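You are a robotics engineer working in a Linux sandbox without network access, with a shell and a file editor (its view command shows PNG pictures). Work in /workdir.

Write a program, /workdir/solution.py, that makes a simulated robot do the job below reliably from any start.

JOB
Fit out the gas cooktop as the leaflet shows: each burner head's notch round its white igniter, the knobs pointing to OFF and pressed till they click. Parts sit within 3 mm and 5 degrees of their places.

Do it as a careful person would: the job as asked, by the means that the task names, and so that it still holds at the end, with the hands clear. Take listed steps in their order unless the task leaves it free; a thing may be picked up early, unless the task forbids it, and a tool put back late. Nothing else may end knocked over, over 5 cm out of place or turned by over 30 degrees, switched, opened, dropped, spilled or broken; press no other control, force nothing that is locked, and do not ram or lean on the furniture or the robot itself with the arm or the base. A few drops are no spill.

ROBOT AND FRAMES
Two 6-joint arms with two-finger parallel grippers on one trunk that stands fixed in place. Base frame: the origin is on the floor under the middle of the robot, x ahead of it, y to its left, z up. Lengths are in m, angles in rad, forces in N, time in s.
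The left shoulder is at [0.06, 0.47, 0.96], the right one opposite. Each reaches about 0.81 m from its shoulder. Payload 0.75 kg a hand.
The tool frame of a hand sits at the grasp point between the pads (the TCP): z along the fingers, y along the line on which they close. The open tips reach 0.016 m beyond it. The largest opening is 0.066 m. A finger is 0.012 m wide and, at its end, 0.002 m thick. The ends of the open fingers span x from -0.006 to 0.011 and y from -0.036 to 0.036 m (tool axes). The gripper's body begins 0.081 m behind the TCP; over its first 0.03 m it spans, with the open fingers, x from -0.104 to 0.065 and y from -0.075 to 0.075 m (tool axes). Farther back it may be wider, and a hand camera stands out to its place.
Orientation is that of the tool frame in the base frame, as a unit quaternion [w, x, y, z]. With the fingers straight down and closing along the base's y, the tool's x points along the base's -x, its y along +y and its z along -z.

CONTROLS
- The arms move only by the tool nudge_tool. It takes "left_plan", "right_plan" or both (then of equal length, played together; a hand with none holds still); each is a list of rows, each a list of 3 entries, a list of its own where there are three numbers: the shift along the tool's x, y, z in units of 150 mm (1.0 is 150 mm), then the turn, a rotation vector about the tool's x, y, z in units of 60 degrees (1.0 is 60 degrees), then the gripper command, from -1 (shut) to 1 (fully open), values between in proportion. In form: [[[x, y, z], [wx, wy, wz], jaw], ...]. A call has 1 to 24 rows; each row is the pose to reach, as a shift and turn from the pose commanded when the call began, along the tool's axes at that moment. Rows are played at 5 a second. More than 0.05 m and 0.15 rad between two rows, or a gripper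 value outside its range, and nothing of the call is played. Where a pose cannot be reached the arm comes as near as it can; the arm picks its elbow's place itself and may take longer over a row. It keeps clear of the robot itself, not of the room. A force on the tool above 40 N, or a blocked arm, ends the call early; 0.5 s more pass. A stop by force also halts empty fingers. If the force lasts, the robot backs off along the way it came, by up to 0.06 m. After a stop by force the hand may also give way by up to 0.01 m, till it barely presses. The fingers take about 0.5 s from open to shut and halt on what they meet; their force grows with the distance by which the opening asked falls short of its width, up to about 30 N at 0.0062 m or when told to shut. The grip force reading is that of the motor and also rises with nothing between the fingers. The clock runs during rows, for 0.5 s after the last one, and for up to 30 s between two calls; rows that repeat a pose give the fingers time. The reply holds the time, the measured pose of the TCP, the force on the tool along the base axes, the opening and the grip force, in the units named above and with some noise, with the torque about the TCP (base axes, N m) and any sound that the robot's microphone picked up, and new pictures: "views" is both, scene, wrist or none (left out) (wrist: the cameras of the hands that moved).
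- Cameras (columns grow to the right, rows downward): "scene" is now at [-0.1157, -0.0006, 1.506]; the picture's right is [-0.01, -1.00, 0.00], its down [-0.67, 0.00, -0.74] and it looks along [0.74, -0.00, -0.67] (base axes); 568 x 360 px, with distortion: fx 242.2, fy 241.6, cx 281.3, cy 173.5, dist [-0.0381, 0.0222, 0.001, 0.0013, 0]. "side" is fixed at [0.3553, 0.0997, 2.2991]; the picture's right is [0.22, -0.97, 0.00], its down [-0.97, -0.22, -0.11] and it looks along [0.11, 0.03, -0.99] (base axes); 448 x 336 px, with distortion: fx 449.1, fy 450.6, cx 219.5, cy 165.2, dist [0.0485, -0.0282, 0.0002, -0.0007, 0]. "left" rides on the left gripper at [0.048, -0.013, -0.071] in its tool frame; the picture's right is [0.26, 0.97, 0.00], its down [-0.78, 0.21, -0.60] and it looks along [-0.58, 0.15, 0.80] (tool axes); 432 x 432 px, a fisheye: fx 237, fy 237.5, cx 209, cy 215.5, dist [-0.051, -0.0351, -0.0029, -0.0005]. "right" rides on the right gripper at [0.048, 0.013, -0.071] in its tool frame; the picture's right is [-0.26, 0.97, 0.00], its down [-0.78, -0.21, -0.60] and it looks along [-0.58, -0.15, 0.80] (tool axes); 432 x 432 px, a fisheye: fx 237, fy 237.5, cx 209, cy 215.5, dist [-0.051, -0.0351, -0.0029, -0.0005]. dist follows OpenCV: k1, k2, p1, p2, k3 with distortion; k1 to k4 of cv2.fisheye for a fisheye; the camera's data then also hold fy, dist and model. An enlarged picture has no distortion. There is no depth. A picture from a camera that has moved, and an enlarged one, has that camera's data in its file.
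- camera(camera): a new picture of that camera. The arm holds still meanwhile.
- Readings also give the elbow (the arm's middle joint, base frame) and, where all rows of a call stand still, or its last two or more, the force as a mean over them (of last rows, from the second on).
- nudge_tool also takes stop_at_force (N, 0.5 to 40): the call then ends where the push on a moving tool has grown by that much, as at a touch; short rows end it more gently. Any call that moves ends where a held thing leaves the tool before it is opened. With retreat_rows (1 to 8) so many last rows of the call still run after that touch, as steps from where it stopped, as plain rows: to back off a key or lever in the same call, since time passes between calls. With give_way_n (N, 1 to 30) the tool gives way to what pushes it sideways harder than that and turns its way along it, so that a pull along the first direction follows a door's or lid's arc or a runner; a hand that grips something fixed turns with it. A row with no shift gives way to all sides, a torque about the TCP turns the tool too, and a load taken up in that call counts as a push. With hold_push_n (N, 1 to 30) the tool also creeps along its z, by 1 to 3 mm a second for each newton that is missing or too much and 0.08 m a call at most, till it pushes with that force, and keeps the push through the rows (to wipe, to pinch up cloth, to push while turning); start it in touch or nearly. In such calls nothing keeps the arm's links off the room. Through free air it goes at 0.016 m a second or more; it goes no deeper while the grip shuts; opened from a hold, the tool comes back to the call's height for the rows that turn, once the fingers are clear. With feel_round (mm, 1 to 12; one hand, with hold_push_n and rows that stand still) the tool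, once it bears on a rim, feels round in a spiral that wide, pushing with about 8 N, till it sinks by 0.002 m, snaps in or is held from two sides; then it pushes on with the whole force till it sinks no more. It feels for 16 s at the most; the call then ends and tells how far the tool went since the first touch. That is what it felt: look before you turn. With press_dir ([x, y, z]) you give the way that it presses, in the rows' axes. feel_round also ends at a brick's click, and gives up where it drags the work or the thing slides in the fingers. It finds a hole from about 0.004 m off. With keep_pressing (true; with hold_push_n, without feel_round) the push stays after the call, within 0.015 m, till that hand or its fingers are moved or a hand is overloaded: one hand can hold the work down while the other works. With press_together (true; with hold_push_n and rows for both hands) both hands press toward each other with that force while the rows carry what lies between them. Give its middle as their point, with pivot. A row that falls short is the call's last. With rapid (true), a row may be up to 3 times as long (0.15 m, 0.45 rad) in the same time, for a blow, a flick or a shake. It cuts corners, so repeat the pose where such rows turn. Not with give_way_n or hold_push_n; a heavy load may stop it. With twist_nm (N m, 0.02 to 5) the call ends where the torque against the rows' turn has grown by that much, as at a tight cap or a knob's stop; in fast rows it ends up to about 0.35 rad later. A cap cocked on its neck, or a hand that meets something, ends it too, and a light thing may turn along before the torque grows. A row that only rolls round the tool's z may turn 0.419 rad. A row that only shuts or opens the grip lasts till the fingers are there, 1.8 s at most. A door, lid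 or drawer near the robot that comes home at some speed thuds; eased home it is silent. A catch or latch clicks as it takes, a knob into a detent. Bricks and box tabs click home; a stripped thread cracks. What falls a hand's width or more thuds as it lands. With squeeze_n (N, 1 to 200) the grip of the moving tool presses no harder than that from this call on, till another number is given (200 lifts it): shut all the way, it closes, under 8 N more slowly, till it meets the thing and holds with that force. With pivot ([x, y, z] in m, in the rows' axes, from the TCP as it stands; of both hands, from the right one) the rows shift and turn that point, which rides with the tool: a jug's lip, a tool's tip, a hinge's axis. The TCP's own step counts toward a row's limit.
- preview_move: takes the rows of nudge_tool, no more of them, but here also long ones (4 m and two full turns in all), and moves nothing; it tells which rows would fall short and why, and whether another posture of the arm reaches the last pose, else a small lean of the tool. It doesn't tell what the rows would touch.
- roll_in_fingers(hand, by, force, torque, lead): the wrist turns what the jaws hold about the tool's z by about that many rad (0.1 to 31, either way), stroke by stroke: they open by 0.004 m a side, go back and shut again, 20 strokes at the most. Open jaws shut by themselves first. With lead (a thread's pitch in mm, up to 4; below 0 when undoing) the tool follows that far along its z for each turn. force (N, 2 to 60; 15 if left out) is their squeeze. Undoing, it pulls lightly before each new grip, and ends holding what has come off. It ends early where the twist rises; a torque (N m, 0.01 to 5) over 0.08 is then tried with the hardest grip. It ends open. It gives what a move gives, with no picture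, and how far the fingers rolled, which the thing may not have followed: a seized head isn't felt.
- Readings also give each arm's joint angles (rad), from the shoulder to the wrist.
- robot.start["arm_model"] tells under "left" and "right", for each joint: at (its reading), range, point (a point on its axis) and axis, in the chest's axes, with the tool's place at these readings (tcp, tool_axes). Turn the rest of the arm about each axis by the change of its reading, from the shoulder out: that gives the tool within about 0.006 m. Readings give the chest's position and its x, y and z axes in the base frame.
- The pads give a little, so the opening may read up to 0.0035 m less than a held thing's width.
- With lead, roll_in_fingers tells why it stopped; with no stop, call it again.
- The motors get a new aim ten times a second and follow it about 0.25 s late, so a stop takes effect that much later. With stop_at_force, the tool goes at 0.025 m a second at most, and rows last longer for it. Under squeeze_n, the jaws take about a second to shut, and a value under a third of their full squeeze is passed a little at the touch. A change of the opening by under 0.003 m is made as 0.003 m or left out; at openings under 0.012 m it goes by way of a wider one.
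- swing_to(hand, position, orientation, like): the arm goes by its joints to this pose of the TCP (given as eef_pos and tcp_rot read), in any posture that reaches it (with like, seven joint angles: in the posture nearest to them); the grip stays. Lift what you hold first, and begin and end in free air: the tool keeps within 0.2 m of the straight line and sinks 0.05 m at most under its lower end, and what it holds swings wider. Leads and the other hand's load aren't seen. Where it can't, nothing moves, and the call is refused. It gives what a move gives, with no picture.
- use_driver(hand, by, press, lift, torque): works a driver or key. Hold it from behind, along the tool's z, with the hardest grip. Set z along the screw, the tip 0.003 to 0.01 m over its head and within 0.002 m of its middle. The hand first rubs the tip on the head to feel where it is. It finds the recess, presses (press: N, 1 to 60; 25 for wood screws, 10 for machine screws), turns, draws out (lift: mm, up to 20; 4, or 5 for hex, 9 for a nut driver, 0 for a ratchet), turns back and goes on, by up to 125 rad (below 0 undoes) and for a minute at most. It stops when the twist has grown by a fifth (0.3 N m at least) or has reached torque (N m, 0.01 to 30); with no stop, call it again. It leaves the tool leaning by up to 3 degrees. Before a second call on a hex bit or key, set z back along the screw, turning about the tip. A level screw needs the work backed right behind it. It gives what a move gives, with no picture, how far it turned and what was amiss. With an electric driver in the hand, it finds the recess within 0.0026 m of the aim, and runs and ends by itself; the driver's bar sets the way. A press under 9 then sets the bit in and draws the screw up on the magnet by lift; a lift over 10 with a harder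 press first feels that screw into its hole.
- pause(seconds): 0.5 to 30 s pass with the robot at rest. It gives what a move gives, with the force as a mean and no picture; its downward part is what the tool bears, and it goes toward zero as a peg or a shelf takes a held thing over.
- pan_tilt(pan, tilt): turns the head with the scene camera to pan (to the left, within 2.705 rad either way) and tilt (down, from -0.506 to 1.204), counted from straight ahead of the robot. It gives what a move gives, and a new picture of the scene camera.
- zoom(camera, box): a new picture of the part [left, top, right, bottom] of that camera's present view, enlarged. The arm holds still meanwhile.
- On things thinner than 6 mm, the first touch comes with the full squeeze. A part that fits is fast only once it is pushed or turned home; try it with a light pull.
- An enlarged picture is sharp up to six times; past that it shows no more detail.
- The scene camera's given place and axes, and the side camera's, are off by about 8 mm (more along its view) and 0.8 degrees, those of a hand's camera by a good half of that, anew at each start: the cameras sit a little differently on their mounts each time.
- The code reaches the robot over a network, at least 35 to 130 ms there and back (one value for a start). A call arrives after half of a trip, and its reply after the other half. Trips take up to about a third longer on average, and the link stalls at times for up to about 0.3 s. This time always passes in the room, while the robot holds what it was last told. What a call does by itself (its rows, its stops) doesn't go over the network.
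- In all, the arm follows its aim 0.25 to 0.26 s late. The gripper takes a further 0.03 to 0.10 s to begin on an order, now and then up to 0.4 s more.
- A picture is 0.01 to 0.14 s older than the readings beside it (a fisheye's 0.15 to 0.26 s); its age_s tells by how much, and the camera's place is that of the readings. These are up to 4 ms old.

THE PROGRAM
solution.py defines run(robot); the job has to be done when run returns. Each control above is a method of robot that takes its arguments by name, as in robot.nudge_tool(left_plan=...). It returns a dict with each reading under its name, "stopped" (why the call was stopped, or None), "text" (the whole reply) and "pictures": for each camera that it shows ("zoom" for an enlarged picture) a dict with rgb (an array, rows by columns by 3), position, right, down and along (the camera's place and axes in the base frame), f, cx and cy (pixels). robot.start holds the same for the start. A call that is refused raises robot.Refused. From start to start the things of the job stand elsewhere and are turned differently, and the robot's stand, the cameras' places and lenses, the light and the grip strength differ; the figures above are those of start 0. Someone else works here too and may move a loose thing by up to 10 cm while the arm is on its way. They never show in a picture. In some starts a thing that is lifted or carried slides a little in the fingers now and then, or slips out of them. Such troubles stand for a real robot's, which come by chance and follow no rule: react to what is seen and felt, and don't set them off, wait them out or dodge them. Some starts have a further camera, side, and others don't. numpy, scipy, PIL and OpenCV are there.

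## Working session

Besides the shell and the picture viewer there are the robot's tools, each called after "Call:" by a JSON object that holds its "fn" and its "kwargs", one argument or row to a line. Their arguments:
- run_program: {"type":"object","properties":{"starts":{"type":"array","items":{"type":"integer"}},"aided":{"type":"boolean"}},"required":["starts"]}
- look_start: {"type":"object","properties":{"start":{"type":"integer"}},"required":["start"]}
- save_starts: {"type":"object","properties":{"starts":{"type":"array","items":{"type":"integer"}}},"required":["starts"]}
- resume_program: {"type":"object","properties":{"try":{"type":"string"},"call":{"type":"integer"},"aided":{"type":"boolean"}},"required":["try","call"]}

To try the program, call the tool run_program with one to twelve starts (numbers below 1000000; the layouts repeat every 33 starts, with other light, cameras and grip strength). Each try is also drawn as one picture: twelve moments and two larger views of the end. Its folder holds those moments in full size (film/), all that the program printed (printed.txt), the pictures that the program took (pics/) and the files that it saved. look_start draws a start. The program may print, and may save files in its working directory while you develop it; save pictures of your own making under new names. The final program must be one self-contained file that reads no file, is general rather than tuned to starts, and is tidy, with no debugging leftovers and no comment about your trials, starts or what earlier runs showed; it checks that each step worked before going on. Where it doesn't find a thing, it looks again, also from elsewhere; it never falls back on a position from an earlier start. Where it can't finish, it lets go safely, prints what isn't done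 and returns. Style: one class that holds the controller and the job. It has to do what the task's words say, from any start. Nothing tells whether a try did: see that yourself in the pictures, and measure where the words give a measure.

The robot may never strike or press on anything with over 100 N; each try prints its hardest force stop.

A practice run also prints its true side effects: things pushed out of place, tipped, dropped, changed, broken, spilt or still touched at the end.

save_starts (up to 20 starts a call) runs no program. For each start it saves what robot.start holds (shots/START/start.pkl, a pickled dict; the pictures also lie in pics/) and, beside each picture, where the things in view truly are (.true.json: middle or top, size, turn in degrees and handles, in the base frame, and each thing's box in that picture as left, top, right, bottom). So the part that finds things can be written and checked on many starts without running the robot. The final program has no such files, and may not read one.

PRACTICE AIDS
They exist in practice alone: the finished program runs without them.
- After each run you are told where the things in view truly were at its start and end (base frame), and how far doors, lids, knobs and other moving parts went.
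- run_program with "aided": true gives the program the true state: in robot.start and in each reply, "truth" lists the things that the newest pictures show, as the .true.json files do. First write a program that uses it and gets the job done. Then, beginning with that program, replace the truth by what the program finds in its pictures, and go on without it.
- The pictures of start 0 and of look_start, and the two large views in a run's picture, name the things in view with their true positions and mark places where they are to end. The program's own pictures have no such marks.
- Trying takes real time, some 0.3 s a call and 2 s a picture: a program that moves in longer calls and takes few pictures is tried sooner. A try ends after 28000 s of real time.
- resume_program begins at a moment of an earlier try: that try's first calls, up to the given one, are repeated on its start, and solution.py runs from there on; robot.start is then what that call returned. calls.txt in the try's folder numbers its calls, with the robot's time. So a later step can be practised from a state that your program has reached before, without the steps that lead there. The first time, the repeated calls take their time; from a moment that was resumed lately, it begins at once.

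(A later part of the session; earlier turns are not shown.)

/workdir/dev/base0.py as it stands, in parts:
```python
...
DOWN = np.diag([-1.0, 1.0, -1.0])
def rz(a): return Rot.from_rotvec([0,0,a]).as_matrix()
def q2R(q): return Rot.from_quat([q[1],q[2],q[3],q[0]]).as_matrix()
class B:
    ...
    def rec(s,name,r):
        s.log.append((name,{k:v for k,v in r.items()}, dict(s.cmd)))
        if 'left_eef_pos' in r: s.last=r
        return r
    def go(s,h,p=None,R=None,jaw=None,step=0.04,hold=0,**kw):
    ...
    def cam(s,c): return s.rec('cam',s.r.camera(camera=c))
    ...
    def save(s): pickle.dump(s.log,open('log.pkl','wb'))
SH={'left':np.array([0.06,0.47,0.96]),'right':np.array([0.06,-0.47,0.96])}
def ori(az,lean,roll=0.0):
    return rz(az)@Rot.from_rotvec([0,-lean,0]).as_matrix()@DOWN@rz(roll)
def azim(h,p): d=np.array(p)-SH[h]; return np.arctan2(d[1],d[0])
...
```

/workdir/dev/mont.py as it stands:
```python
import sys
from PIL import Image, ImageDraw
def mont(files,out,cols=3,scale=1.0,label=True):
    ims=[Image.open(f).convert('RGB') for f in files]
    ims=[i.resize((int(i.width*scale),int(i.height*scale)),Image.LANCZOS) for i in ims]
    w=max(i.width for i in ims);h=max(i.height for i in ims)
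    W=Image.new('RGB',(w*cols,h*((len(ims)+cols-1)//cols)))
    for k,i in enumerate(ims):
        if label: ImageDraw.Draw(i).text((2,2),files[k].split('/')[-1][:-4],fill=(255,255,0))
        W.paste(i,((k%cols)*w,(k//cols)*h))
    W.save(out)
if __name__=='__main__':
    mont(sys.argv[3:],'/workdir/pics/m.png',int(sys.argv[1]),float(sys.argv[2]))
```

```bash
cd /workdir/runs/004_start0; grep -n -v "^left\|^right\|^zoom" printed.txt | cut -c1-400 | head -5; grep "^left\|^right" printed.txt | cut -c1-150 | sed -n '1,200p' | awk 'NR%3==0' ; python3 - <<'EOF'
import pickle
L=pickle.load(open('log.pkl','rb'))
for n,r,c in L:
    if n=='go' and 'reach' in r['text']:
        print(r['clock'],[x for x in r['text'].split('\n') if 'reach' in x])
EOF
cd pics; python3 /workdir/dev/mont.py 4 1 $(ls *zoom.png | head -12); cp /workdir/pics/m.png /workdir/pics/m1.png;  python3 /workdir/dev/mont.py 4 1 $(ls *zoom.png | tail -8)
```

```text
2:{'stopped': None, 'text': 'every row is in reach', 'every row is in reach': '', 'truth': [{'name': 'gas cooktop', 'centre': [0.57, 0.16, 0.777], 'size': [0.46, 0.27, 0.074], 'yaw': -90.0, 'tilt': 0, 'foot_top_z': [0.74, 0.813]}, {'name': 'drip ring', 'centre': [0.449, 0.623, 0.747], 'size': [0.128, 0.128, 0.014], 'yaw': -31.0, 'tilt': 0, 'foot_top_z': [0.74, 0.754]}, {'name': 'large burner head'
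79:[{'name': 'gas cooktop', 'centre': [0.57, 0.16, 0.777], 'size': [0.46, 0.27, 0.074], 'yaw': -90.0, 'tilt': 0, 'foot_top_z': [0.74, 0.813]}]
81:[{'name': 'gas cooktop', 'centre': [0.57, 0.16, 0.777], 'size': [0.46, 0.27, 0.074], 'yaw': -90.0, 'tilt': 0, 'foot_top_z': [0.74, 0.813]}]
83:[{'name': 'gas cooktop', 'centre': [0.57, 0.16, 0.777], 'size': [0.46, 0.27, 0.074], 'yaw': -90.0, 'tilt': 0, 'foot_top_z': [0.74, 0.813]}]
85:[{'name': 'gas cooktop', 'centre': [0.57, 0.16, 0.777], 'size': [0.46, 0.27, 0.074], 'yaw': -90.0, 'tilt': 0, 'foot_top_z': [0.74, 0.813]}]
left t 4.3 cmd [0.3814 0.3495 0.87  ] err mm [ 3.3367 -3.7888  5.8   ] deg [-0.42 -0.39  0.16] F [1.5, -1.6, 2.1] op 0.066 
left t 8.3 cmd [0.3065 0.3776 0.87  ] err mm [-4.757  -0.6786 -2.8   ] deg [-0.15  0.32 -0.06] F [-2.4, -1.0, -4.8] op 0.066 
left t 12.3 cmd [0.3157 0.2807 0.767 ] err mm [ 4.1586 -2.753  -1.2   ] deg [ 0.26  0.14 -0.13] F [3.3, -4.1, -5.3] op 0.066 
left t 16.1 cmd [0.373  0.1488 0.797 ] err mm [ 3.8208 -1.1383  5.3   ] deg [-0.16 -0.68  0.2 ] F [1.9, -0.6, 3.4] op 0.066 
left t 19.7 cmd [0.3171 0.2061 0.772 ] err mm [ 3.4547 -3.132   4.    ] deg [-0.31 -0.68 -0.32] F [-0.2, -2.0, 3.5] op 0.066 
left t 24.5 cmd [0.378  0.4638 0.789 ] err mm [ 5.3019 -4.0052  4.7   ] deg [-0.69 -0.57 -0.14] F [2.3, -1.4, 2.3] op 0.066 
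left t 29.0 cmd [0.298  0.4654 0.764 ] err mm [ 3.5867 -3.1634  3.    ] deg [-1.12 -0.89  0.36] F [1.5, 0.6, 2.9] op 0.066 
left t 33.2 cmd [0.4676 0.6303 0.837 ] err mm [ 1.2879 -4.6204  3.5   ] deg [-0.95 -0.53 -0.04] F [0.3, 1.6, 2.6] op 0.066 
left t 36.5 cmd [0.3559 0.5864 0.777 ] err mm [ 4.2606 -3.5978 46.5   ] deg [-0.75 -0.64  0.56] F [0.2, 1.5, 3.0] op 0.066 
left t 40.8 cmd [0.6273 0.5657 0.885 ] err mm [-0.9785  1.5261 41.4   ] deg [-0.96  0.49  0.64] F [-20.6, -3.2, -3.2] op 0.066 
left t 44.1 cmd [0.4991 0.5441 0.815 ] err mm [ 1.5111 -0.7542 47.9   ] deg [-0.87 -0.2   0.55] F [1.4, 0.4, 4.5] op 0.066 
left t 48.1 cmd [0.6  0.28 0.85] err mm [ 1.4 -1.5 51.1] deg [-0.25 -0.27  0.47] F [2.0, -1.0, 3.4] op 0.066 
left t 52.7 cmd [0.5844 0.0525 0.87  ] err mm [-0.1544  1.7415 43.2   ] deg [0.17 0.16 0.36] F [-17.0, 12.4, -2.8] op 0.066 
left t 56.1 cmd [0.4834 0.1996 0.87  ] err mm [ 2.6718 -3.7181 37.    ] deg [0.13 0.44 0.04] F [13.0, -9.3, -0.4] op 0.066 
left t 59.5 cmd [0.4329 0.2319 0.87  ] err mm [-2.9588  0.4906 35.4   ] deg [ 0.7   0.83 -0.17] F [-0.3, 1.2, -4.9] op 0.066 
right t 62.7 cmd [ 0.3 -0.3  1. ] err mm [-1.8  1.  -0.4] deg [ 0.46  0.34 -0.23] F [1.0, 1.3, -1.1] op 0.066 
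right t 66.9 cmd [ 0.382 -0.043  0.87 ] err mm [ -1.7213  -2.684  -13.    ] deg [-1.13  1.23 -0.51] F [0.0, 1.0, -4.8] op 0.066 
right t 72.0 cmd [ 0.3  -0.25  0.95] err mm [-2.2 -0.7 -6.3] deg [-0.23  0.57  0.46] F [-0.2, 0.2, -4.8] op 0.066 
left t 76.7 cmd [0.55  0.39  0.785] err mm [-0.5 -2.4 45. ] deg [-0.65  0.49 -0.16] F [-13.4, 2.6, 0.8] op 0.0 
left t 79.0 cmd [0.55  0.36  0.785] err mm [-1.2  0.6 45.2] deg [-0.65  0.49  0.16] F [-12.8, 3.1, 1.1] op 0.0 
36.5 ["left hand out of reach, approached as far as the arm can: row 2 (row 2: the arm can't take that pose from this posture; short by 0.014 m and 0.0 rad)"]
```

View /workdir/pics/m1.png

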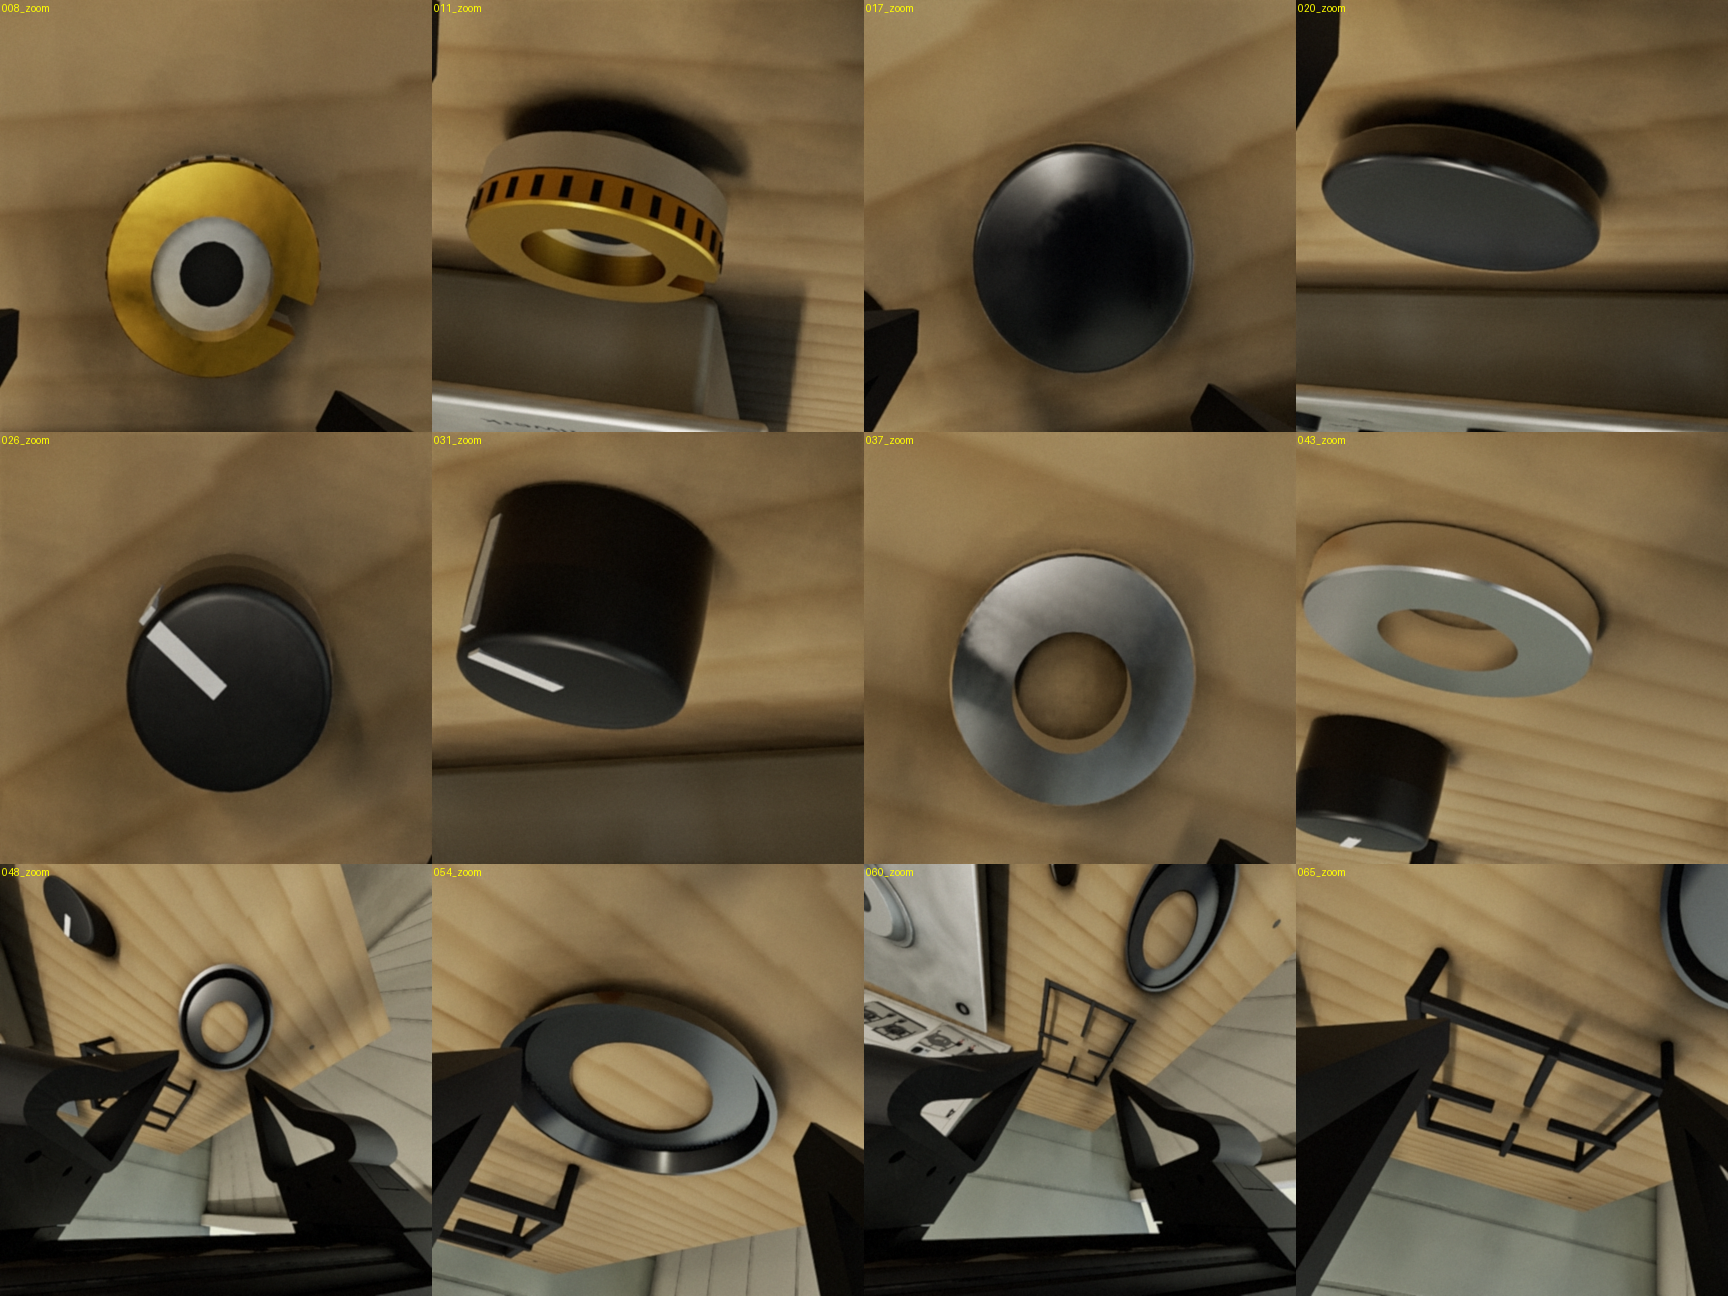

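View /workdir/pics/m.png

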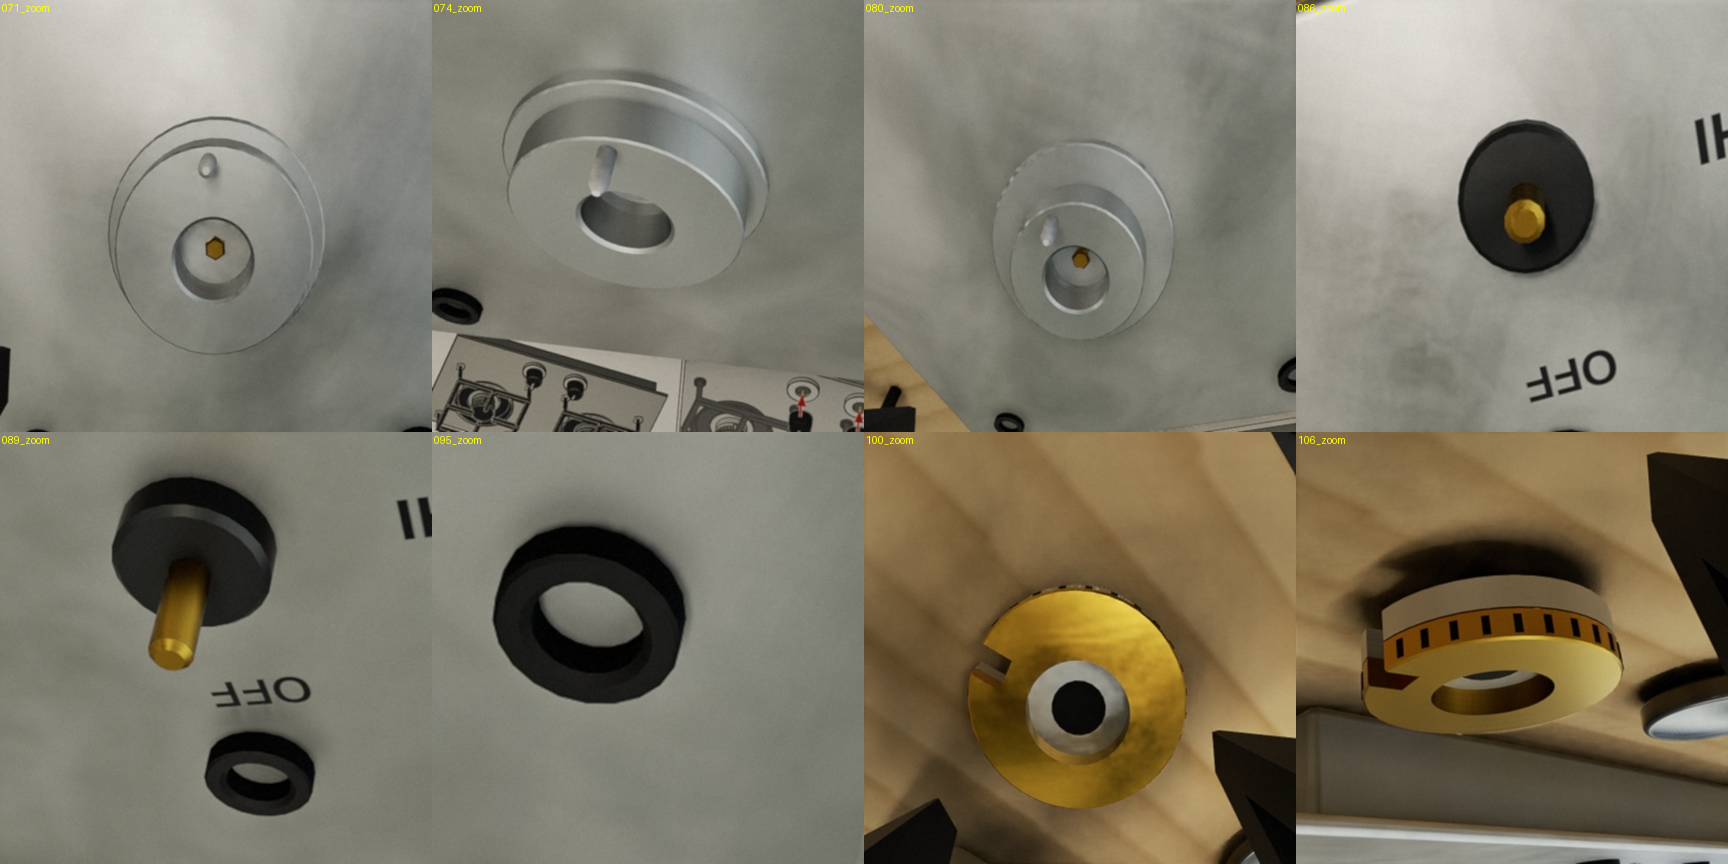

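```bash
cd /workdir; cat >> dev/base0.py <<'EOF'
def ry(a): return Rot.from_rotvec([0,a,0]).as_matrix()
def rx(a): return Rot.from_rotvec([a,0,0]).as_matrix()
L1,L2,L3,BEND=0.3058,0.3000,0.1997,0.1961
R0=ry(-np.pi/2)@DOWN
def canon(h,q):
    s=-1 if h=='left' else 1
    return np.array([s*q[0],q[1],q[3],s*q[4],q[5],s*q[6]])
def fk(h,q):
    A=rz(q[0]); E=SH[h]+A@ry(q[1]+BEND-np.pi/2)[:,0]*L1
    F=A@ry(q[1]+q[2]-np.pi/2); W=E+F[:,0]*L2
    R=F@rx(q[3])@ry(q[4])@rx(q[5])@R0
    return W+R[:,2]*L3,R
def ik(h,p,R):
    W=np.array(p)-R[:,2]*L3-SH[h]; a=np.arctan2(W[1],W[0]); r=np.hypot(W[0],W[1]); D=np.hypot(r,W[2])
    c=(D*D-L1*L1-L2*L2)/(2*L1*L2)
    if abs(c)>1: return None
    b=np.arccos(c); e1=np.arctan2(W[2],r)+np.arctan2(L2*np.sin(b),L1+L2*np.cos(b))
    q2=np.pi/2-BEND-e1; q3=b+BEND
    M=(rz(a)@ry(q2+q3-np.pi/2)).T@R@R0.T
    q5=np.arccos(np.clip(M[0,0],-1,1)); q4=np.arctan2(M[1,0],-M[2,0]); q6=np.arctan2(M[0,1],M[0,2])
    return np.array([a,q2,q3,q4,q5,q6])
def okq(q): return q is not None and q[1]<1.19 and 0.33<q[2]<3.0 and 0.25<q[4]<2.1 and abs(q[3])<1.6 and abs(q[5])<2.9
EOF
python3 - <<'EOF'
exec(open('dev/base0.py').read())
L=pickle.load(open('runs/004_start0/log.pkl','rb'))
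for n,r,c in L[::14]:
    if n=='go':
      for h in SH:
        q=canon(h,r[h+'_joint angles']); p,R=fk(h,q)
        print(h,(p-r[h+'_eef_pos'])*1e3,np.degrees(Rot.from_matrix(R.T@q2R(r[h+'_tcp_rot'])).magnitude()).round(2), ik(h,p,R)-q)
EOF
cat dev/base0.py > solution.py; cat >> solution.py <<'EOF'
def run(robot):
    b=B(robot); rng=np.random.default_rng(1)
    b.go('right',[0.30,-0.35,1.0],DOWN); b.go('left',[0.30,0.45,1.0],DOWN)
    for h,n in (('left',22),('right',12)):
        k=0
        while k<n:
            p=np.array([rng.uniform(.36,.62),rng.uniform(-.05,.35),rng.uniform(.86,.97)])
            if h=='right': p[1]=rng.uniform(-.12,.12)
            R=ori(azim(h,p)+rng.uniform(-.3,.3),rng.uniform(-0.1,0.75)); 
            R=R@rz(rng.uniform(-.6,.6))
            p0,Ra=b.cmd[h]; w=Rot.from_matrix(Ra.T@R).as_rotvec()
            if not all(okq(ik(h,p0+(p-p0)*t,Ra@Rot.from_rotvec(w*t).as_matrix())) for t in np.linspace(0.1,1,10)): continue
            k+=1
            r=b.go(h,p,R); b.rec('pause',robot.pause(seconds=0.5)); b.cam(h)
        b.go(h,[0.30,0.45 if h=='left' else -0.35,1.0],DOWN)
    b.go('left',[0.55,0.42,0.87],ori(0,0,np.pi/2),jaw=-1)
    b.go('left',[0.55,0.42,0.785])
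    for y in (0.39,0.38,0.37,0.36,0.35,0.34):
        r=b.go('left',[0.55,y,0.785],views='scene')
        print([t for t in r['truth'] if t['name']=='gas cooktop'])
        if r['stopped']: break
    b.save()
EOF
```

```text
left [-0.3746 -0.0225 -0.2796] 0.1 [ 0. -0.  0.  0. -0.  0.]
right [ 0.1694 -0.0248  0.2705] 0.15 [ 0.  0. -0. -0.  0.  0.]
left [-0.1527  0.3879  0.0842] 0.07 [ 0.     -0.      0.      3.1416  0.426  -3.1416]
right [0.1804 0.0544 0.2171] 0.11 [-0.  0. -0. -0. -0. -0.]
left [-0.2289  0.1947 -0.2578] 0.15 [-0.  0.  0.  0. -0. -0.]
right [0.3919 0.0548 0.1109] 0.17 [ 0.  0.  0. -0. -0.  0.]
left [-0.535  -0.3256 -0.3292] 0.24 [ 0. -0. -0.  0.  0.  0.]
right [-0.0073 -0.0986 -0.0847] 0.17 [ 0.  0.  0. -0.  0. -0.]
left [-0.2348  0.0222  0.4819] 0.07 [ 0. -0.  0. -0. -0.  0.]
right [-0.0716 -0.0441  0.2016] 0.16 [ 0.  0.  0.  0. -0.  0.]
left [0.3704 0.5147 0.0236] 0.15 [-0. -0.  0. -0.  0. -0.]
right [-0.1957  0.5346 -0.0031] 0.07 [-0.  0. -0. -0.  0. -0.]
left [0.4178 0.2308 0.5503] 0.2 [-0.  0.  0. -0. -0.  0.]
right [-0.0099  0.3243  0.2432] 0.16 [-0.  0. -0.  0.  0. -0.]
```

Call:
{"fn": "run_program", "kwargs": {
  "starts": [0],
  "aided": true
}}

```text
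start 0: the program ran to its end; ended at 124 s after 114 calls; force stops 0; side effects: hob is still touched; picture: runs/005_start0/film.png
truly, at the start (base frame, m): gas cooktop middle [0.57, 0.16, 0.777], turned -90.0 degrees; drip ring middle [0.449, 0.623, 0.747], turned -31.0 degrees; large burner head middle [0.376, -0.051, 0.752], turned 12.0 degrees; large burner cap middle [0.372, 0.239, 0.747], turned -180.0 degrees; burner grate middle [0.647, 0.569, 0.765], turned -84.0 degrees; knob bezel middle [0.368, 0.464, 0.744], turned -73.0 degrees; drip ring middle [0.436, -0.292, 0.747], turned 1.0 degrees; small burner head middle [0.372, 0.353, 0.752], turned 156.0 degrees; small burner cap middle [0.372, 0.059, 0.747], turned -93.0 degrees; burner grate middle [0.66, -0.257, 0.765], turned 43.0 degrees; knob bezel middle [0.462, -0.168, 0.744], turned -98.0 degrees; control knob middle [0.46, 0.458, 0.752], turned -98.0 degrees; control knob middle [0.366, 0.156, 0.752], turned 108.0 degrees
truly, at the end (base frame, m): gas cooktop middle [0.575, 0.143, 0.777], turned -91.0 degrees; drip ring middle [0.449, 0.623, 0.747], turned -31.0 degrees; large burner head middle [0.376, -0.051, 0.752], turned 12.0 degrees; large burner cap middle [0.372, 0.239, 0.747], turned -180.0 degrees; burner grate middle [0.647, 0.569, 0.765], turned -84.0 degrees; knob bezel middle [0.368, 0.464, 0.744], turned -73.0 degrees; drip ring middle [0.436, -0.292, 0.747], turned 1.0 degrees; small burner head middle [0.372, 0.353, 0.752], turned 156.0 degrees; small burner cap middle [0.372, 0.059, 0.747], turned -93.0 degrees; burner grate middle [0.66, -0.257, 0.765], turned 43.0 degrees; knob bezel middle [0.462, -0.168, 0.744], turned -98.0 degrees; control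 knob middle [0.46, 0.458, 0.752], turned -98.0 degrees; control knob middle [0.366, 0.156, 0.752], turned 108.0 degrees; leaflet middle [0.839, 0.211, 0.873], turned -87.0 degrees
ght t 99.3 cmd [ 0.4804 -0.1148  0.8948] err mm [  0.3576  -1.0513 -12.0324] deg [-0.37  1.29 -0.53] F [15.6, 13.5, -0.3] op 0.066 
right t 102.8 cmd [ 0.3839 -0.1123  0.9278] err mm [ 0.7569 -0.4995 -5.2022] deg [-0.46  0.86  0.42] F [7.0, 6.2, -2.6] op 0.066 
right t 105.2 cmd [ 0.5343 -0.1143  0.878 ] err mm [-6.1797 -0.4333 -1.4116] deg [0.49 0.85 0.12] F [-7.2, -7.0, 1.9] op 0.066 
right t 108.1 cmd [0.3745 0.0289 0.9217] err mm [-1.6267 -2.2769  1.6454] deg [-0.17 -0.2   0.07] F [-7.7, -12.6, -2.3] op 0.066 
right t 111.0 cmd [ 0.5287 -0.1075  0.8672] err mm [-0.2012 -1.9223  0.4171] deg [-0.13  0.51 -0.15] F [-14.2, -11.5, 0.5] op 0.066 
right t 114.5 cmd [ 0.3  -0.35  1.  ] err mm [ 0.8  2.1 -0.4] deg [ 0.69  0.34 -0.34] F [5.5, 4.2, 1.4] op 0.066 
left t 117.6 cmd [0.55 0.42 0.87] err mm [-3.2  0.5 -0.4] deg [-0.65  0.32  1.13] F [-11.7, 1.0, -0.8] op 0.0 
left t 118.8 cmd [0.55  0.42  0.785] err mm [ 2.7 -0.3  5.4] deg [-0.65 -0.49  0.65] F [1.9, 0.7, 3.7] op 0.0 
left t 119.6 cmd [0.55  0.39  0.785] err mm [-1.4  6.1  2.7] deg [-0.24  0.24  0.32] F [-12.5, 5.0, 2.7] op 0.0 
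[{'name': 'gas cooktop', 'centre': [0.57, 0.16, 0.777], 'size': [0.46, 0.27, 0.074], 'yaw': -90.0, 'tilt': 0, 'foot_top_z': [0.74, 0.813]}]
left t 120.3 cmd [0.55  0.38  0.785] err mm [-1.3 16.2  2.6] deg [0.16 0.49 1.13] F [-14.3, 7.4, 4.1] op 0.0 
[{'name': 'gas cooktop', 'centre': [0.57, 0.16, 0.777], 'size': [0.46, 0.27, 0.074], 'yaw': -90.0, 'tilt': 0, 'foot_top_z': [0.74, 0.813]}]
left t 121.2 cmd [0.55  0.37  0.785] err mm [-1.2 26.4  2.6] deg [0.65 0.81 1.78] F [-17.0, 11.1, 7.4] op 0.0 
[{'name': 'gas cooktop', 'centre': [0.57, 0.16, 0.777], 'size': [0.46, 0.27, 0.074], 'yaw': -90.0, 'tilt': 0, 'foot_top_z': [0.74, 0.813]}]
left t 121.9 cmd [0.55  0.36  0.785] err mm [-0.9 36.4  2.5] deg [1.05 1.22 2.59] F [-21.4, 14.1, 9.7] op 0.0 
[{'name': 'gas cooktop', 'centre': [0.57, 0.16, 0.777], 'size': [0.46, 0.27, 0.074], 'yaw': -90.0, 'tilt': 0, 'foot_top_z': [0.74, 0.813]}]
left t 122.9 cmd [0.55  0.35  0.785] err mm [ 3.3 43.   3.1] deg [1.22 0.73 3.24] F [-17.8, 15.3, 7.9] op 0.0 
[{'name': 'gas cooktop', 'centre': [0.572, 0.156, 0.777], 'size': [0.46, 0.27, 0.074], 'yaw': -90.0, 'tilt': 0, 'foot_top_z': [0.74, 0.813]}]
left t 123.8 cmd [0.55  0.34  0.785] err mm [ 6.7 39.5  3.3] deg [1.22 0.08 3.  ] F [-11.6, 13.0, 6.1] op 0.0 
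[{'name': 'gas cooktop', 'centre': [0.575, 0.143, 0.777], 'size': [0.46, 0.27, 0.074], 'yaw': -91.0, 'tilt': 0, 'foot_top_z': [0.74, 0.813]}]
```

```bash
cd /workdir; cat > dev/vis0.py <<'EOF'
import numpy as np, cv2
from scipy.spatial.transform import Rotation as Rot
from scipy.ndimage import map_coordinates
def T_of(R,p):
    T=np.eye(4); T[:3,:3]=R; T[:3,3]=p; return T
def inv(T):
    return T_of(T[:3,:3].T,-T[:3,:3].T@T[:3,3])
def app(T,P): return P@T[:3,:3].T+T[:3,3]
def step(x): return T_of(Rot.from_rotvec(x[3:]).as_matrix(),x[:3])
def camT(c):
    R=np.array([c['right'],c['down'],c['along']]).T; u,_,v=np.linalg.svd(R)
    return T_of(u@v,c['position'])
def pj(c,X):
    if c.get('model')=='fisheye':
        r=np.hypot(X[:,0],X[:,1]); t=np.arctan2(r,X[:,2]); k=c['dist']
        td=t*(1+k[0]*t**2+k[1]*t**4+k[2]*t**6+k[3]*t**8); s=td/np.maximum(r,1e-9)
        u=np.c_[c['f']*X[:,0]*s+c['cx'],c['fy']*X[:,1]*s+c['cy']]
        u[t>1.25]=-999
        return u
    x=X[:,:2]/np.maximum(X[:,2:],1e-3)
    if 'dist' in c:
        k=c['dist']; r2=(x**2).sum(1,keepdims=True)
        x=x*(1+k[0]*r2+k[1]*r2**2)+np.c_[2*k[2]*x[:,0]*x[:,1]+k[3]*(r2[:,0]+2*x[:,0]**2),k[2]*(r2[:,0]+2*x[:,1]**2)+2*k[3]*x[:,0]*x[:,1]]
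    return x*[c['f'],c.get('fy',c['f'])]+[c['cx'],c['cy']]
def circ(c,r,z,n=48):
    a=np.arange(n)*2*np.pi/n
    return np.c_[c[0]+r*np.cos(a),c[1]+r*np.sin(a),np.full(n,z)]
EOF
cat > dev/ba1.py <<'EOF'
exec(open('/workdir/dev/base0.py').read()); exec(open('/workdir/dev/vis0.py').read())
from scipy.optimize import least_squares
L=pickle.load(open('/workdir/runs/005_start0/log.pkl','rb'))
V=[]; 
for n,r,c in L:
    if n=='pause': last=r; cm=c
    if n=='cam':
        h=list(r['pictures'])[0]; V.append((h,r['pictures'][h],last,cm))
F=np.array([[.03+a*.079,s*.12+b*.079,.047] for s in(1,-1) for a in (1,-1) for b in (1,-1)]+[[-.095,.045,.048],[-.095,-.045,.048]])
H=T_of(np.eye(3),[.57,.16,.74])
import PIL.Image as I
out=[]
for h,c,last,cm in V[::3]:
    im=c['rgb'].copy()
    for f in F:
        for u in pj(c,app(inv(camT(c))@H,circ(f,.009,f[2],16))): cv2.circle(im,tuple(np.round(u).astype(int).tolist()),0,(255,0,0),-1)
    out.append(im)
I.fromarray(np.vstack([np.hstack(out[i:i+4]) for i in (0,4,8)])).save('/workdir/pics/m.png')
EOF
python3 dev/ba1.py
```

```text
(no output)
```

View /workdir/pics/m.png

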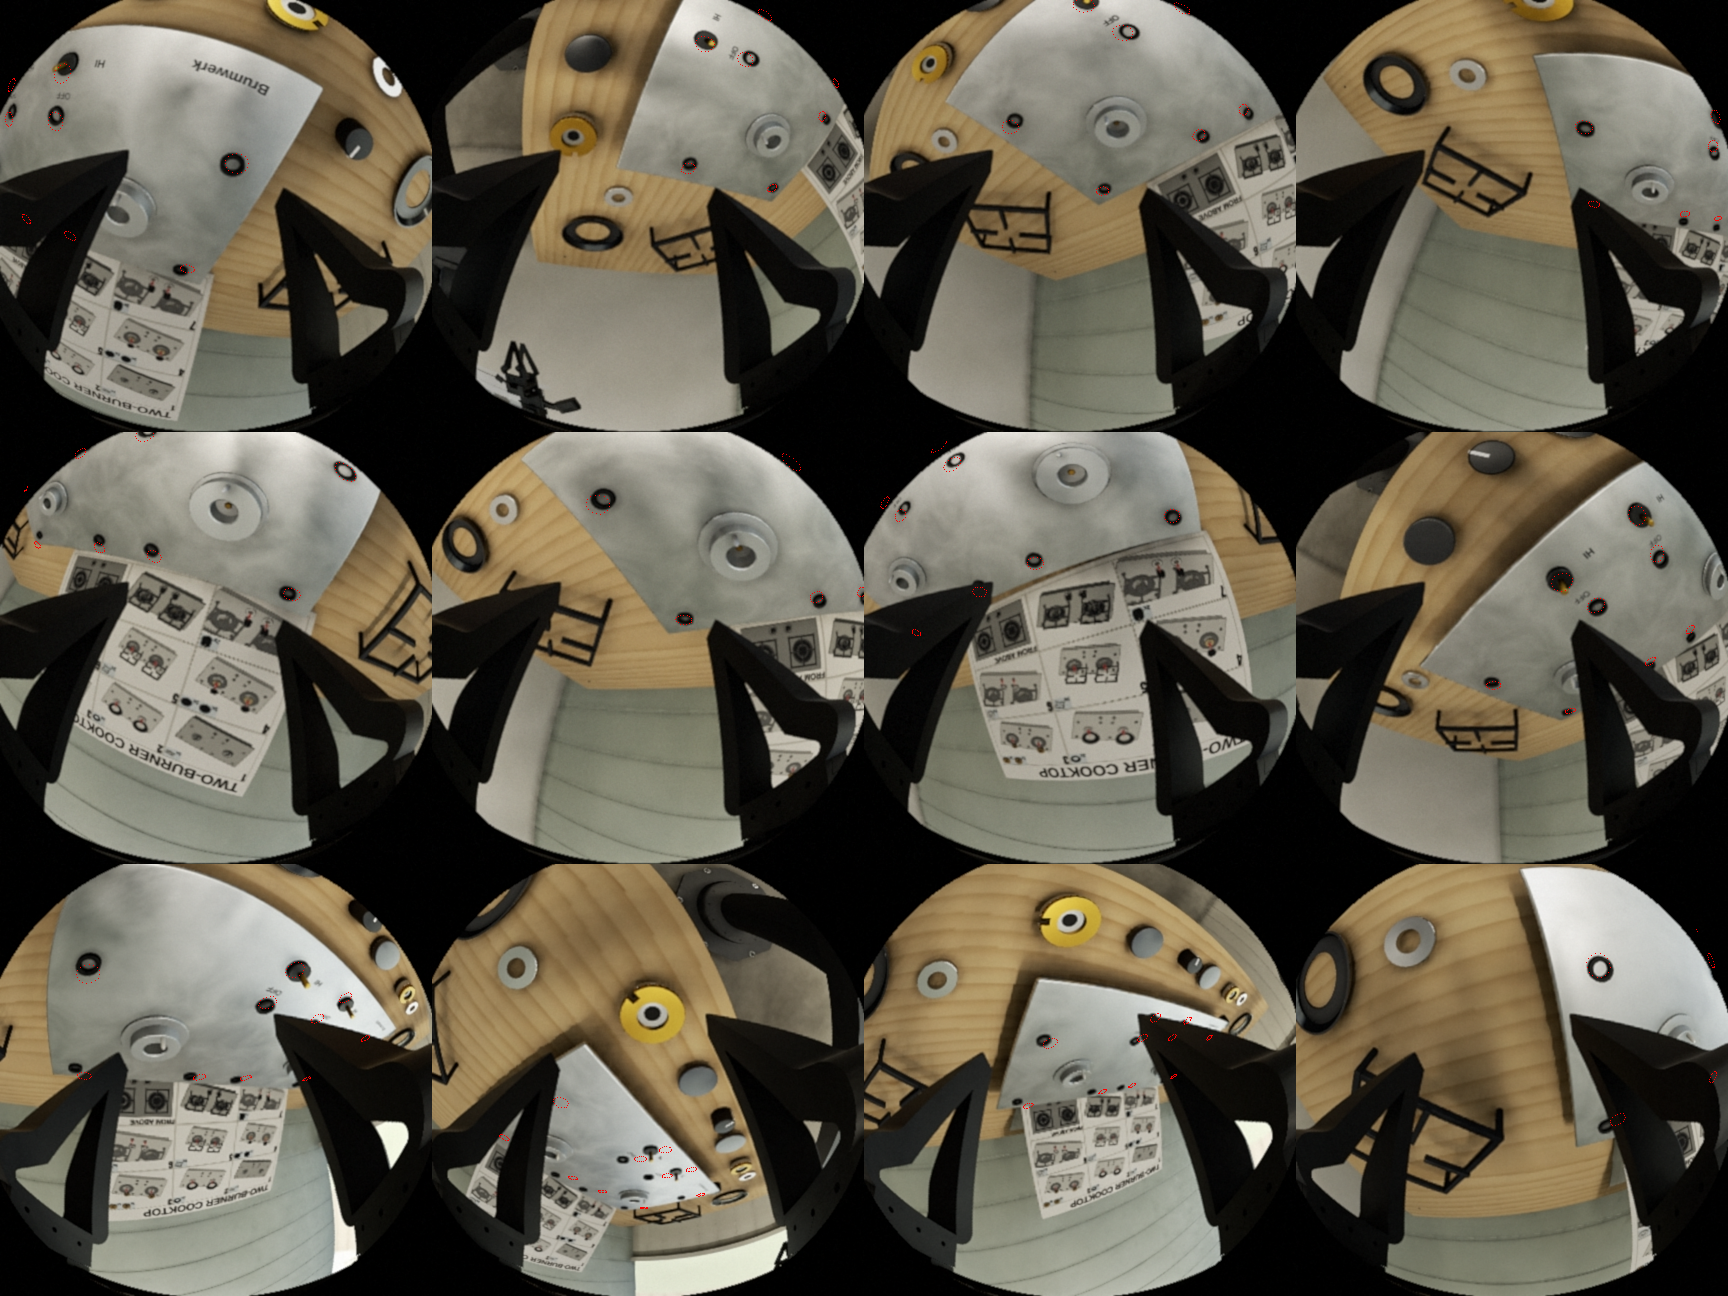

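```bash
cd /workdir; cat >> dev/vis0.py <<'EOF'
def tube(r_in,r_out,z0,z1,x=0.,y=0.): return (0,x,y,r_in,r_out,z0,z1)
def box(hx,hy,z0,z1,x=0.,y=0.): return (1,x,y,hx,hy,z0,z1)
def cast(solids,o,d):
    best=np.full(len(d),np.inf); d=np.where(np.abs(d)<1e-9,1e-9,d)
    a=d[:,0]**2+d[:,1]**2
    def slab(k,lo,hi):
        t0,t1=(lo-o[k])/d[:,k],(hi-o[k])/d[:,k]; return np.minimum(t0,t1),np.maximum(t0,t1)
    def cyl(x,y,r):
        b=((o[0]-x)*d[:,0]+(o[1]-y)*d[:,1])/a; q=b*b-((o[0]-x)**2+(o[1]-y)**2-r*r)/a
        s=np.sqrt(np.maximum(q,0)); return np.where(q>0,-b-s,np.inf),np.where(q>0,-b+s,-np.inf)
    for kind,x,y,p,q,z0,z1 in solids:
        lo,hi=slab(2,z0,z1)
        for l,h in ([slab(0,x-p,x+p),slab(1,y-q,y+q)] if kind else [cyl(x,y,q)]):
            lo,hi=np.maximum(lo,l),np.minimum(hi,h)
        if not kind and p>0:
            l,h=cyl(x,y,p); lo=np.where((lo>l)&(lo<h),h,lo)
        best=np.where((lo<hi)&(lo>0),np.minimum(best,lo),best)
    return best
def arc(r,z,x=0.,y=0.,n=48,a0=0,a1=2*np.pi):
    a=a0+(np.arange(n)+.5)*(a1-a0)/n
    return np.c_[x+r*np.cos(a),y+r*np.sin(a),np.full(n,z),-np.sin(a),np.cos(a),np.zeros(n)]
def seg(p,q,n=8):
    p,q=np.array(p,float),np.array(q,float); s=(np.arange(n)[:,None]+.5)/n
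    return np.c_[p+(q-p)*s,np.tile((q-p)/np.linalg.norm(q-p),(n,1))]
def normals(c,T,E):
    u=pj(c,app(T,E[:,:3])); t=pj(c,app(T,E[:,:3]+1e-4*E[:,3:]))-u
    l=np.maximum(np.linalg.norm(t,axis=1,keepdims=True),1e-9)
    return u,np.c_[-t[:,1],t[:,0]]/l
def sides(c,T,E,n):
    """unit-pixel offset in object space along image normal"""
    o=inv(T)[:3,3]; ray=E[:,:3]-o; w=np.cross(ray,E[:,3:]); w/=np.maximum(np.linalg.norm(w,axis=1,keepdims=True),1e-12)
    g=((pj(c,app(T,E[:,:3]+1e-4*w))-pj(c,app(T,E[:,:3])))*n).sum(1)/1e-4
    return o,ray,w/np.where(np.abs(g)<1e-6,1e-6,g)[:,None]
def profile(img,u,n,R):
    s=np.arange(-R-1,R+1.01,0.5)
    xy=(u[:,None]+n[:,None]*s[None,:,None]).astype(np.float32)
    v=cv2.remap(img,xy[...,0],xy[...,1],cv2.INTER_CUBIC,borderMode=cv2.BORDER_REPLICATE)
    return s[2:-2],(v[:,4:]-v[:,:-4])/2
def search(img,u,n,pol,R,floor=4.0):
    s,g=profile(img,u,n,R)
    m=np.linalg.norm(g,axis=2)/np.sqrt(3); m=np.where(pol[:,None]*g.sum(2)<0,0,m)
    peak=np.zeros_like(m); peak[:,1:-1]=np.where((m[:,1:-1]>=m[:,:-2])&(m[:,1:-1]>m[:,2:]),m[:,1:-1],0)
    k=np.argmax(peak*np.exp(-.5*(s/(0.7*R))**2),axis=1); k=np.clip(k,1,len(s)-2); i=np.arange(len(u))
    a,b,cc=m[i,k-1],m[i,k],m[i,k+1]
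    off=s[k]+0.5*np.clip(0.5*(a-cc)/np.minimum(a-2*b+cc,-1e-6),-1,1)
    st=peak[i,k]
    return off,np.clip((st-floor)/floor,0,1)
def prep(c): return cv2.GaussianBlur(c['rgb'].astype(np.float32),(0,0),0.6)
def inside(c,u,m=4):
    h,w=c['rgb'].shape[:2]; ok=(u[:,0]>m)&(u[:,1]>m)&(u[:,0]<w-m)&(u[:,1]<h-m)
    if c.get('model')=='fisheye': ok&=np.hypot(u[:,0]-c['cx'],u[:,1]-c['cy'])<222
    return ok
EOF
cat > dev/ba2.py <<'EOF'
exec(open('/workdir/dev/base0.py').read()); exec(open('/workdir/dev/vis0.py').read())
from scipy.optimize import least_squares
import PIL.Image as I
L=pickle.load(open('/workdir/runs/005_start0/log.pkl','rb'))
V=[]
for n,r,c in L:
    if n=='pause': last=r; cm=c
    if n=='cam':
        h=list(r['pictures'])[0]; V.append((h,r['pictures'][h],last,cm))
names='bu bv hs sri sro sh ku kv kr kh'.split()
g0=np.array([.03,.12,.079,.0055,.009,.004,-.095,.045,.0105,.006]); ZP=0.045
def model(g):
    bu,bv,hs,sri,sro,sh,ku,kv,kr,kh=g
    S=[tube(sri,sro,0,sh,bu+a*hs,s*bv+b*hs) for s in(1,-1) for a in (1,-1) for b in (1,-1)]+[tube(0,kr,0,kh,ku,s*kv) for s in (1,-1)]
    E=[arc(r,z,t[1],t[2],24) for t in S for r in t[3:5] if r>0 for z in t[5:]]
    P=[[.135,.23,0],[-.135,.23,0],[-.135,-.23,0],[.135,-.23,0]]
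    X=[seg(P[i],P[i+1],40) for i in range(3)]
    return S,np.vstack(E),np.vstack(X)
H=T_of(np.eye(3),[.57,.16,.74+ZP])
def fingermask(h):
    m=np.max([c['rgb'].max(2) for hh,c,_,_ in V if hh==h],axis=0)<75
    return cv2.dilate(m.astype(np.uint8),np.ones((9,9)))>0
FM={h:fingermask(h) for h in SH}
def select(h,c,T,g):
    S,E,X=model(g); u,n=normals(c,T,E); o,ray,w=sides(c,T,E,n)
    hit=lambda k: cast(S,o,ray+k*w)<2
    a,b,a2,b2=hit(.1),hit(-.1),hit(1.5),hit(-1.5)
    pol=np.r_[np.where(b,1,-1),np.zeros(len(X))]; ok=np.r_[(a!=b)&(a==a2)&(b==b2),np.ones(len(X),bool)]
    E=np.vstack([E,X]); u,n=normals(c,T,E); ok&=inside(c,u)
    ui=np.clip(u.astype(int),0,431); ok&=~FM[h][ui[:,1],ui[:,0]]
    return E,u,n,pol,ok
def coarse(h,c,T,g):
    img=cv2.GaussianBlur(c['rgb'].astype(np.float32).mean(2),(0,0),1.5); gx,gy=np.gradient(img)[::-1]
    E,u,n,pol,ok=select(h,c,T,g); E,n,pol=E[ok],n[ok],pol[ok]; X=app(T,E[:,:3]); best=(-1,None)
    for w in np.radians(np.stack(np.meshgrid(np.arange(-7,7,.6),np.arange(-7,7,.6),np.arange(-6,6.1,1.5)),-1).reshape(-1,3)):
        R=Rot.from_rotvec(w).as_matrix(); ui=np.clip(np.round(pj(c,X@R.T)).astype(int),0,431)
        d=gx[ui[:,1],ui[:,0]]*n[:,0]+gy[ui[:,1],ui[:,0]]*n[:,1]
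        sc=np.clip(np.where(pol==0,abs(d),d*pol),-10,10).mean()
        if sc>best[0]: best=(sc,R)
    return T_of(best[1],[0,0,0])@T
def fit(h,c,T,g,Rs):
    img=prep(c)
    for R in Rs:
        E,u,n,pol,ok=select(h,c,T,g); off,w=search(img,u,n,pol,R); w=w*ok; k=w>0
        tg=u+n*off[:,None]
        f=lambda x: np.r_[((pj(c,app(step(x)@T,E[k,:3]))-tg[k])*n[k]).sum(1)*w[k],x[:3]/.02,x[3:]/.1]
        s=least_squares(f,np.zeros(6),loss='cauchy',f_scale=R/6); T=step(s.x)@T
    return T,(k,tg,n,w,s.fun[:-6],pol)
Ts=[coarse(h,c,inv(camT(c))@H,g0) for h,c,_,_ in V]
g=g0.copy()
for it in range(4):
    out=[fit(v[0],v[1],T,g,[6,6,4,3,2] if it<2 else [2]) for v,T in zip(V,Ts)]; Ts=[o[0] for o in out]
    good=[i for i,o in enumerate(out) if (o[1][0]&(o[1][5]!=0)).sum()>70]
    def f(x):
        S,E,X=model(x[:10]); E=np.vstack([E,X]); r=[]
        for j,i in enumerate(good):
            k,tg,n,w,_,_=out[i][1]
            r.append(((pj(V[i][1],app(step(x[10+6*j:16+6*j])@Ts[i],E[k,:3]))-tg[k])*n[k]).sum(1)*w[k])
        return np.concatenate(r)
    s=least_squares(f,np.r_[g,np.zeros(6*len(good))],loss='cauchy',f_scale=.4,x_scale=1e-3,max_nfev=12); g=s.x[:10]
    for j,i in enumerate(good): Ts[i]=step(s.x[10+6*j:16+6*j])@Ts[i]
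    print(dict(zip(names,(g*1e3).round(2).tolist())),len(good),np.median(abs(s.fun)))
res=[]
for i,(v,T,o) in enumerate(zip(V,Ts,out)):
    D=inv(camT(v[1]))@H@inv(T)
    print(i,v[0],(o[1][0]&(o[1][5]!=0)).sum(),np.median(abs(o[1][4])).round(2),(camT(v[1])[:3,:3]@D[:3,3]*1e3).round(1),np.degrees(camT(v[1])[:3,:3]@Rot.from_matrix(D[:3,:3]).as_rotvec()).round(2))
    res.append((v[0],H@inv(T),camT(v[1]),v[2],v[3],i in good))
pickle.dump(res,open('/workdir/dev/poses.pkl','wb'))
EOF
time python3 dev/ba2.py
```

```text
{'bu': 28.94, 'bv': 118.75, 'hs': 78.46, 'sri': 5.82, 'sro': 9.06, 'sh': 3.47, 'ku': -99.03, 'kv': 45.16, 'kr': 9.86, 'kh': 4.77} 34 0.16511799457567647
{'bu': 28.71, 'bv': 118.6, 'hs': 78.36, 'sri': 5.81, 'sro': 9.06, 'sh': 3.45, 'ku': -99.85, 'kv': 45.23, 'kr': 10.68, 'kh': 4.46} 34 0.15653337126406253
{'bu': 28.68, 'bv': 118.58, 'hs': 78.36, 'sri': 5.82, 'sro': 9.06, 'sh': 3.45, 'ku': -99.89, 'kv': 45.22, 'kr': 10.72, 'kh': 4.44} 34 0.15376212857476515
{'bu': 28.68, 'bv': 118.58, 'hs': 78.35, 'sri': 5.82, 'sro': 9.06, 'sh': 3.45, 'ku': -99.88, 'kv': 45.22, 'kr': 10.72, 'kh': 4.43} 34 0.1543838494956798
0 left 170 0.16 [1.5 3.6 0.1] [-2.    0.8   1.88]
1 left 198 0.18 [4.6 3.2 1. ] [-2.35  1.27  1.14]
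2 left 162 0.13 [ 1.9  2.8 -0.3] [-2.09  1.1   1.7 ]
3 left 208 0.13 [2.5 0.9 0.9] [-2.07  1.82  1.17]
4 left 141 0.18 [5.8 4.6 4. ] [-2.36  2.5   0.46]
5 left 222 0.16 [ 3.   0.6 -0.4] [-2.12  1.41  1.88]
6 left 245 0.12 [3.4 2.7 0.8] [-2.2   1.57  0.68]
7 left 283 0.11 [ 2.2  2.6 -0.7] [-2.23  1.23  1.56]
8 left 204 0.15 [4.3 2.5 1.2] [-1.68  1.98  1.36]
9 left 141 0.18 [5.3 1.4 1.5] [-1.5   2.06  1.31]
10 left 297 0.12 [2.1 3.3 0.8] [-2.13  1.48  1.32]
11 left 219 0.15 [3.9 2.5 0.4] [-2.38  1.27  0.94]
12 left 187 0.14 [ 2.   5.6 -1.3] [-2.25  0.16  1.53]
13 left 260 0.23 [2.9 2.4 0.8] [-1.74  1.43  2.06]
14 left 296 0.14 [3.1 4.8 1. ] [-2.34  1.14  0.98]
15 left 136 0.13 [3.5 2.2 1. ] [-2.05  1.46  0.78]
16 left 276 0.11 [ 2.4  4.1 -0. ] [-2.34  0.83  1.42]
17 left 143 0.15 [3.1 1.7 0.7] [-2.06  1.97  1.17]
18 left 156 0.11 [ 3.6  5.  -0.5] [-2.46  0.96  0.98]
19 left 329 0.18 [2.8 4.  0.7] [-2.21  1.39  1.06]
20 left 279 0.16 [2.  4.4 0.5] [-2.03  1.07  1.83]
21 left 239 0.18 [2.8 1.3 0.2] [-2.    1.74  1.62]
22 right 238 0.14 [ 3.3 -1.2 -2.4] [-2.   -1.59  3.67]
23 right 268 0.22 [ 1.2 -0.7 -3.4] [ 0.17 -0.39  4.93]
24 right 231 0.13 [ 3.7 -0.6 -2.5] [-1.51 -1.55  4.  ]
25 right 128 0.18 [ 2.5 -1.8 -2.9] [0.47 0.17 5.34]
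26 right 384 0.12 [ 3.4 -0.3 -1.8] [-1.04 -2.12  4.22]
27 right 213 0.19 [ 3.3 -0.2 -4.2] [0.48 0.3  5.02]
28 right 153 0.17 [ 2.9 -1.4 -1.9] [0.27 0.35 5.3 ]
29 right 273 0.17 [ 1.1 -1.3 -2.4] [1.1  1.06 5.11]
30 right 141 0.23 [ 5.7  0.7 -5.9] [-0.64 -2.28  3.97]
31 right 154 0.14 [ 4.9 -1.9 -3.2] [-2.96 -1.25  3.12]
32 right 167 0.15 [ 3.7 -1.8  0.2] [-0.69 -0.04  5.09]
33 right 71 0.26 [4.3 5.2 2.1] [-2.69  0.98  5.47]
real	0m46.575s
user	0m53.698s
sys	0m0.455s
```

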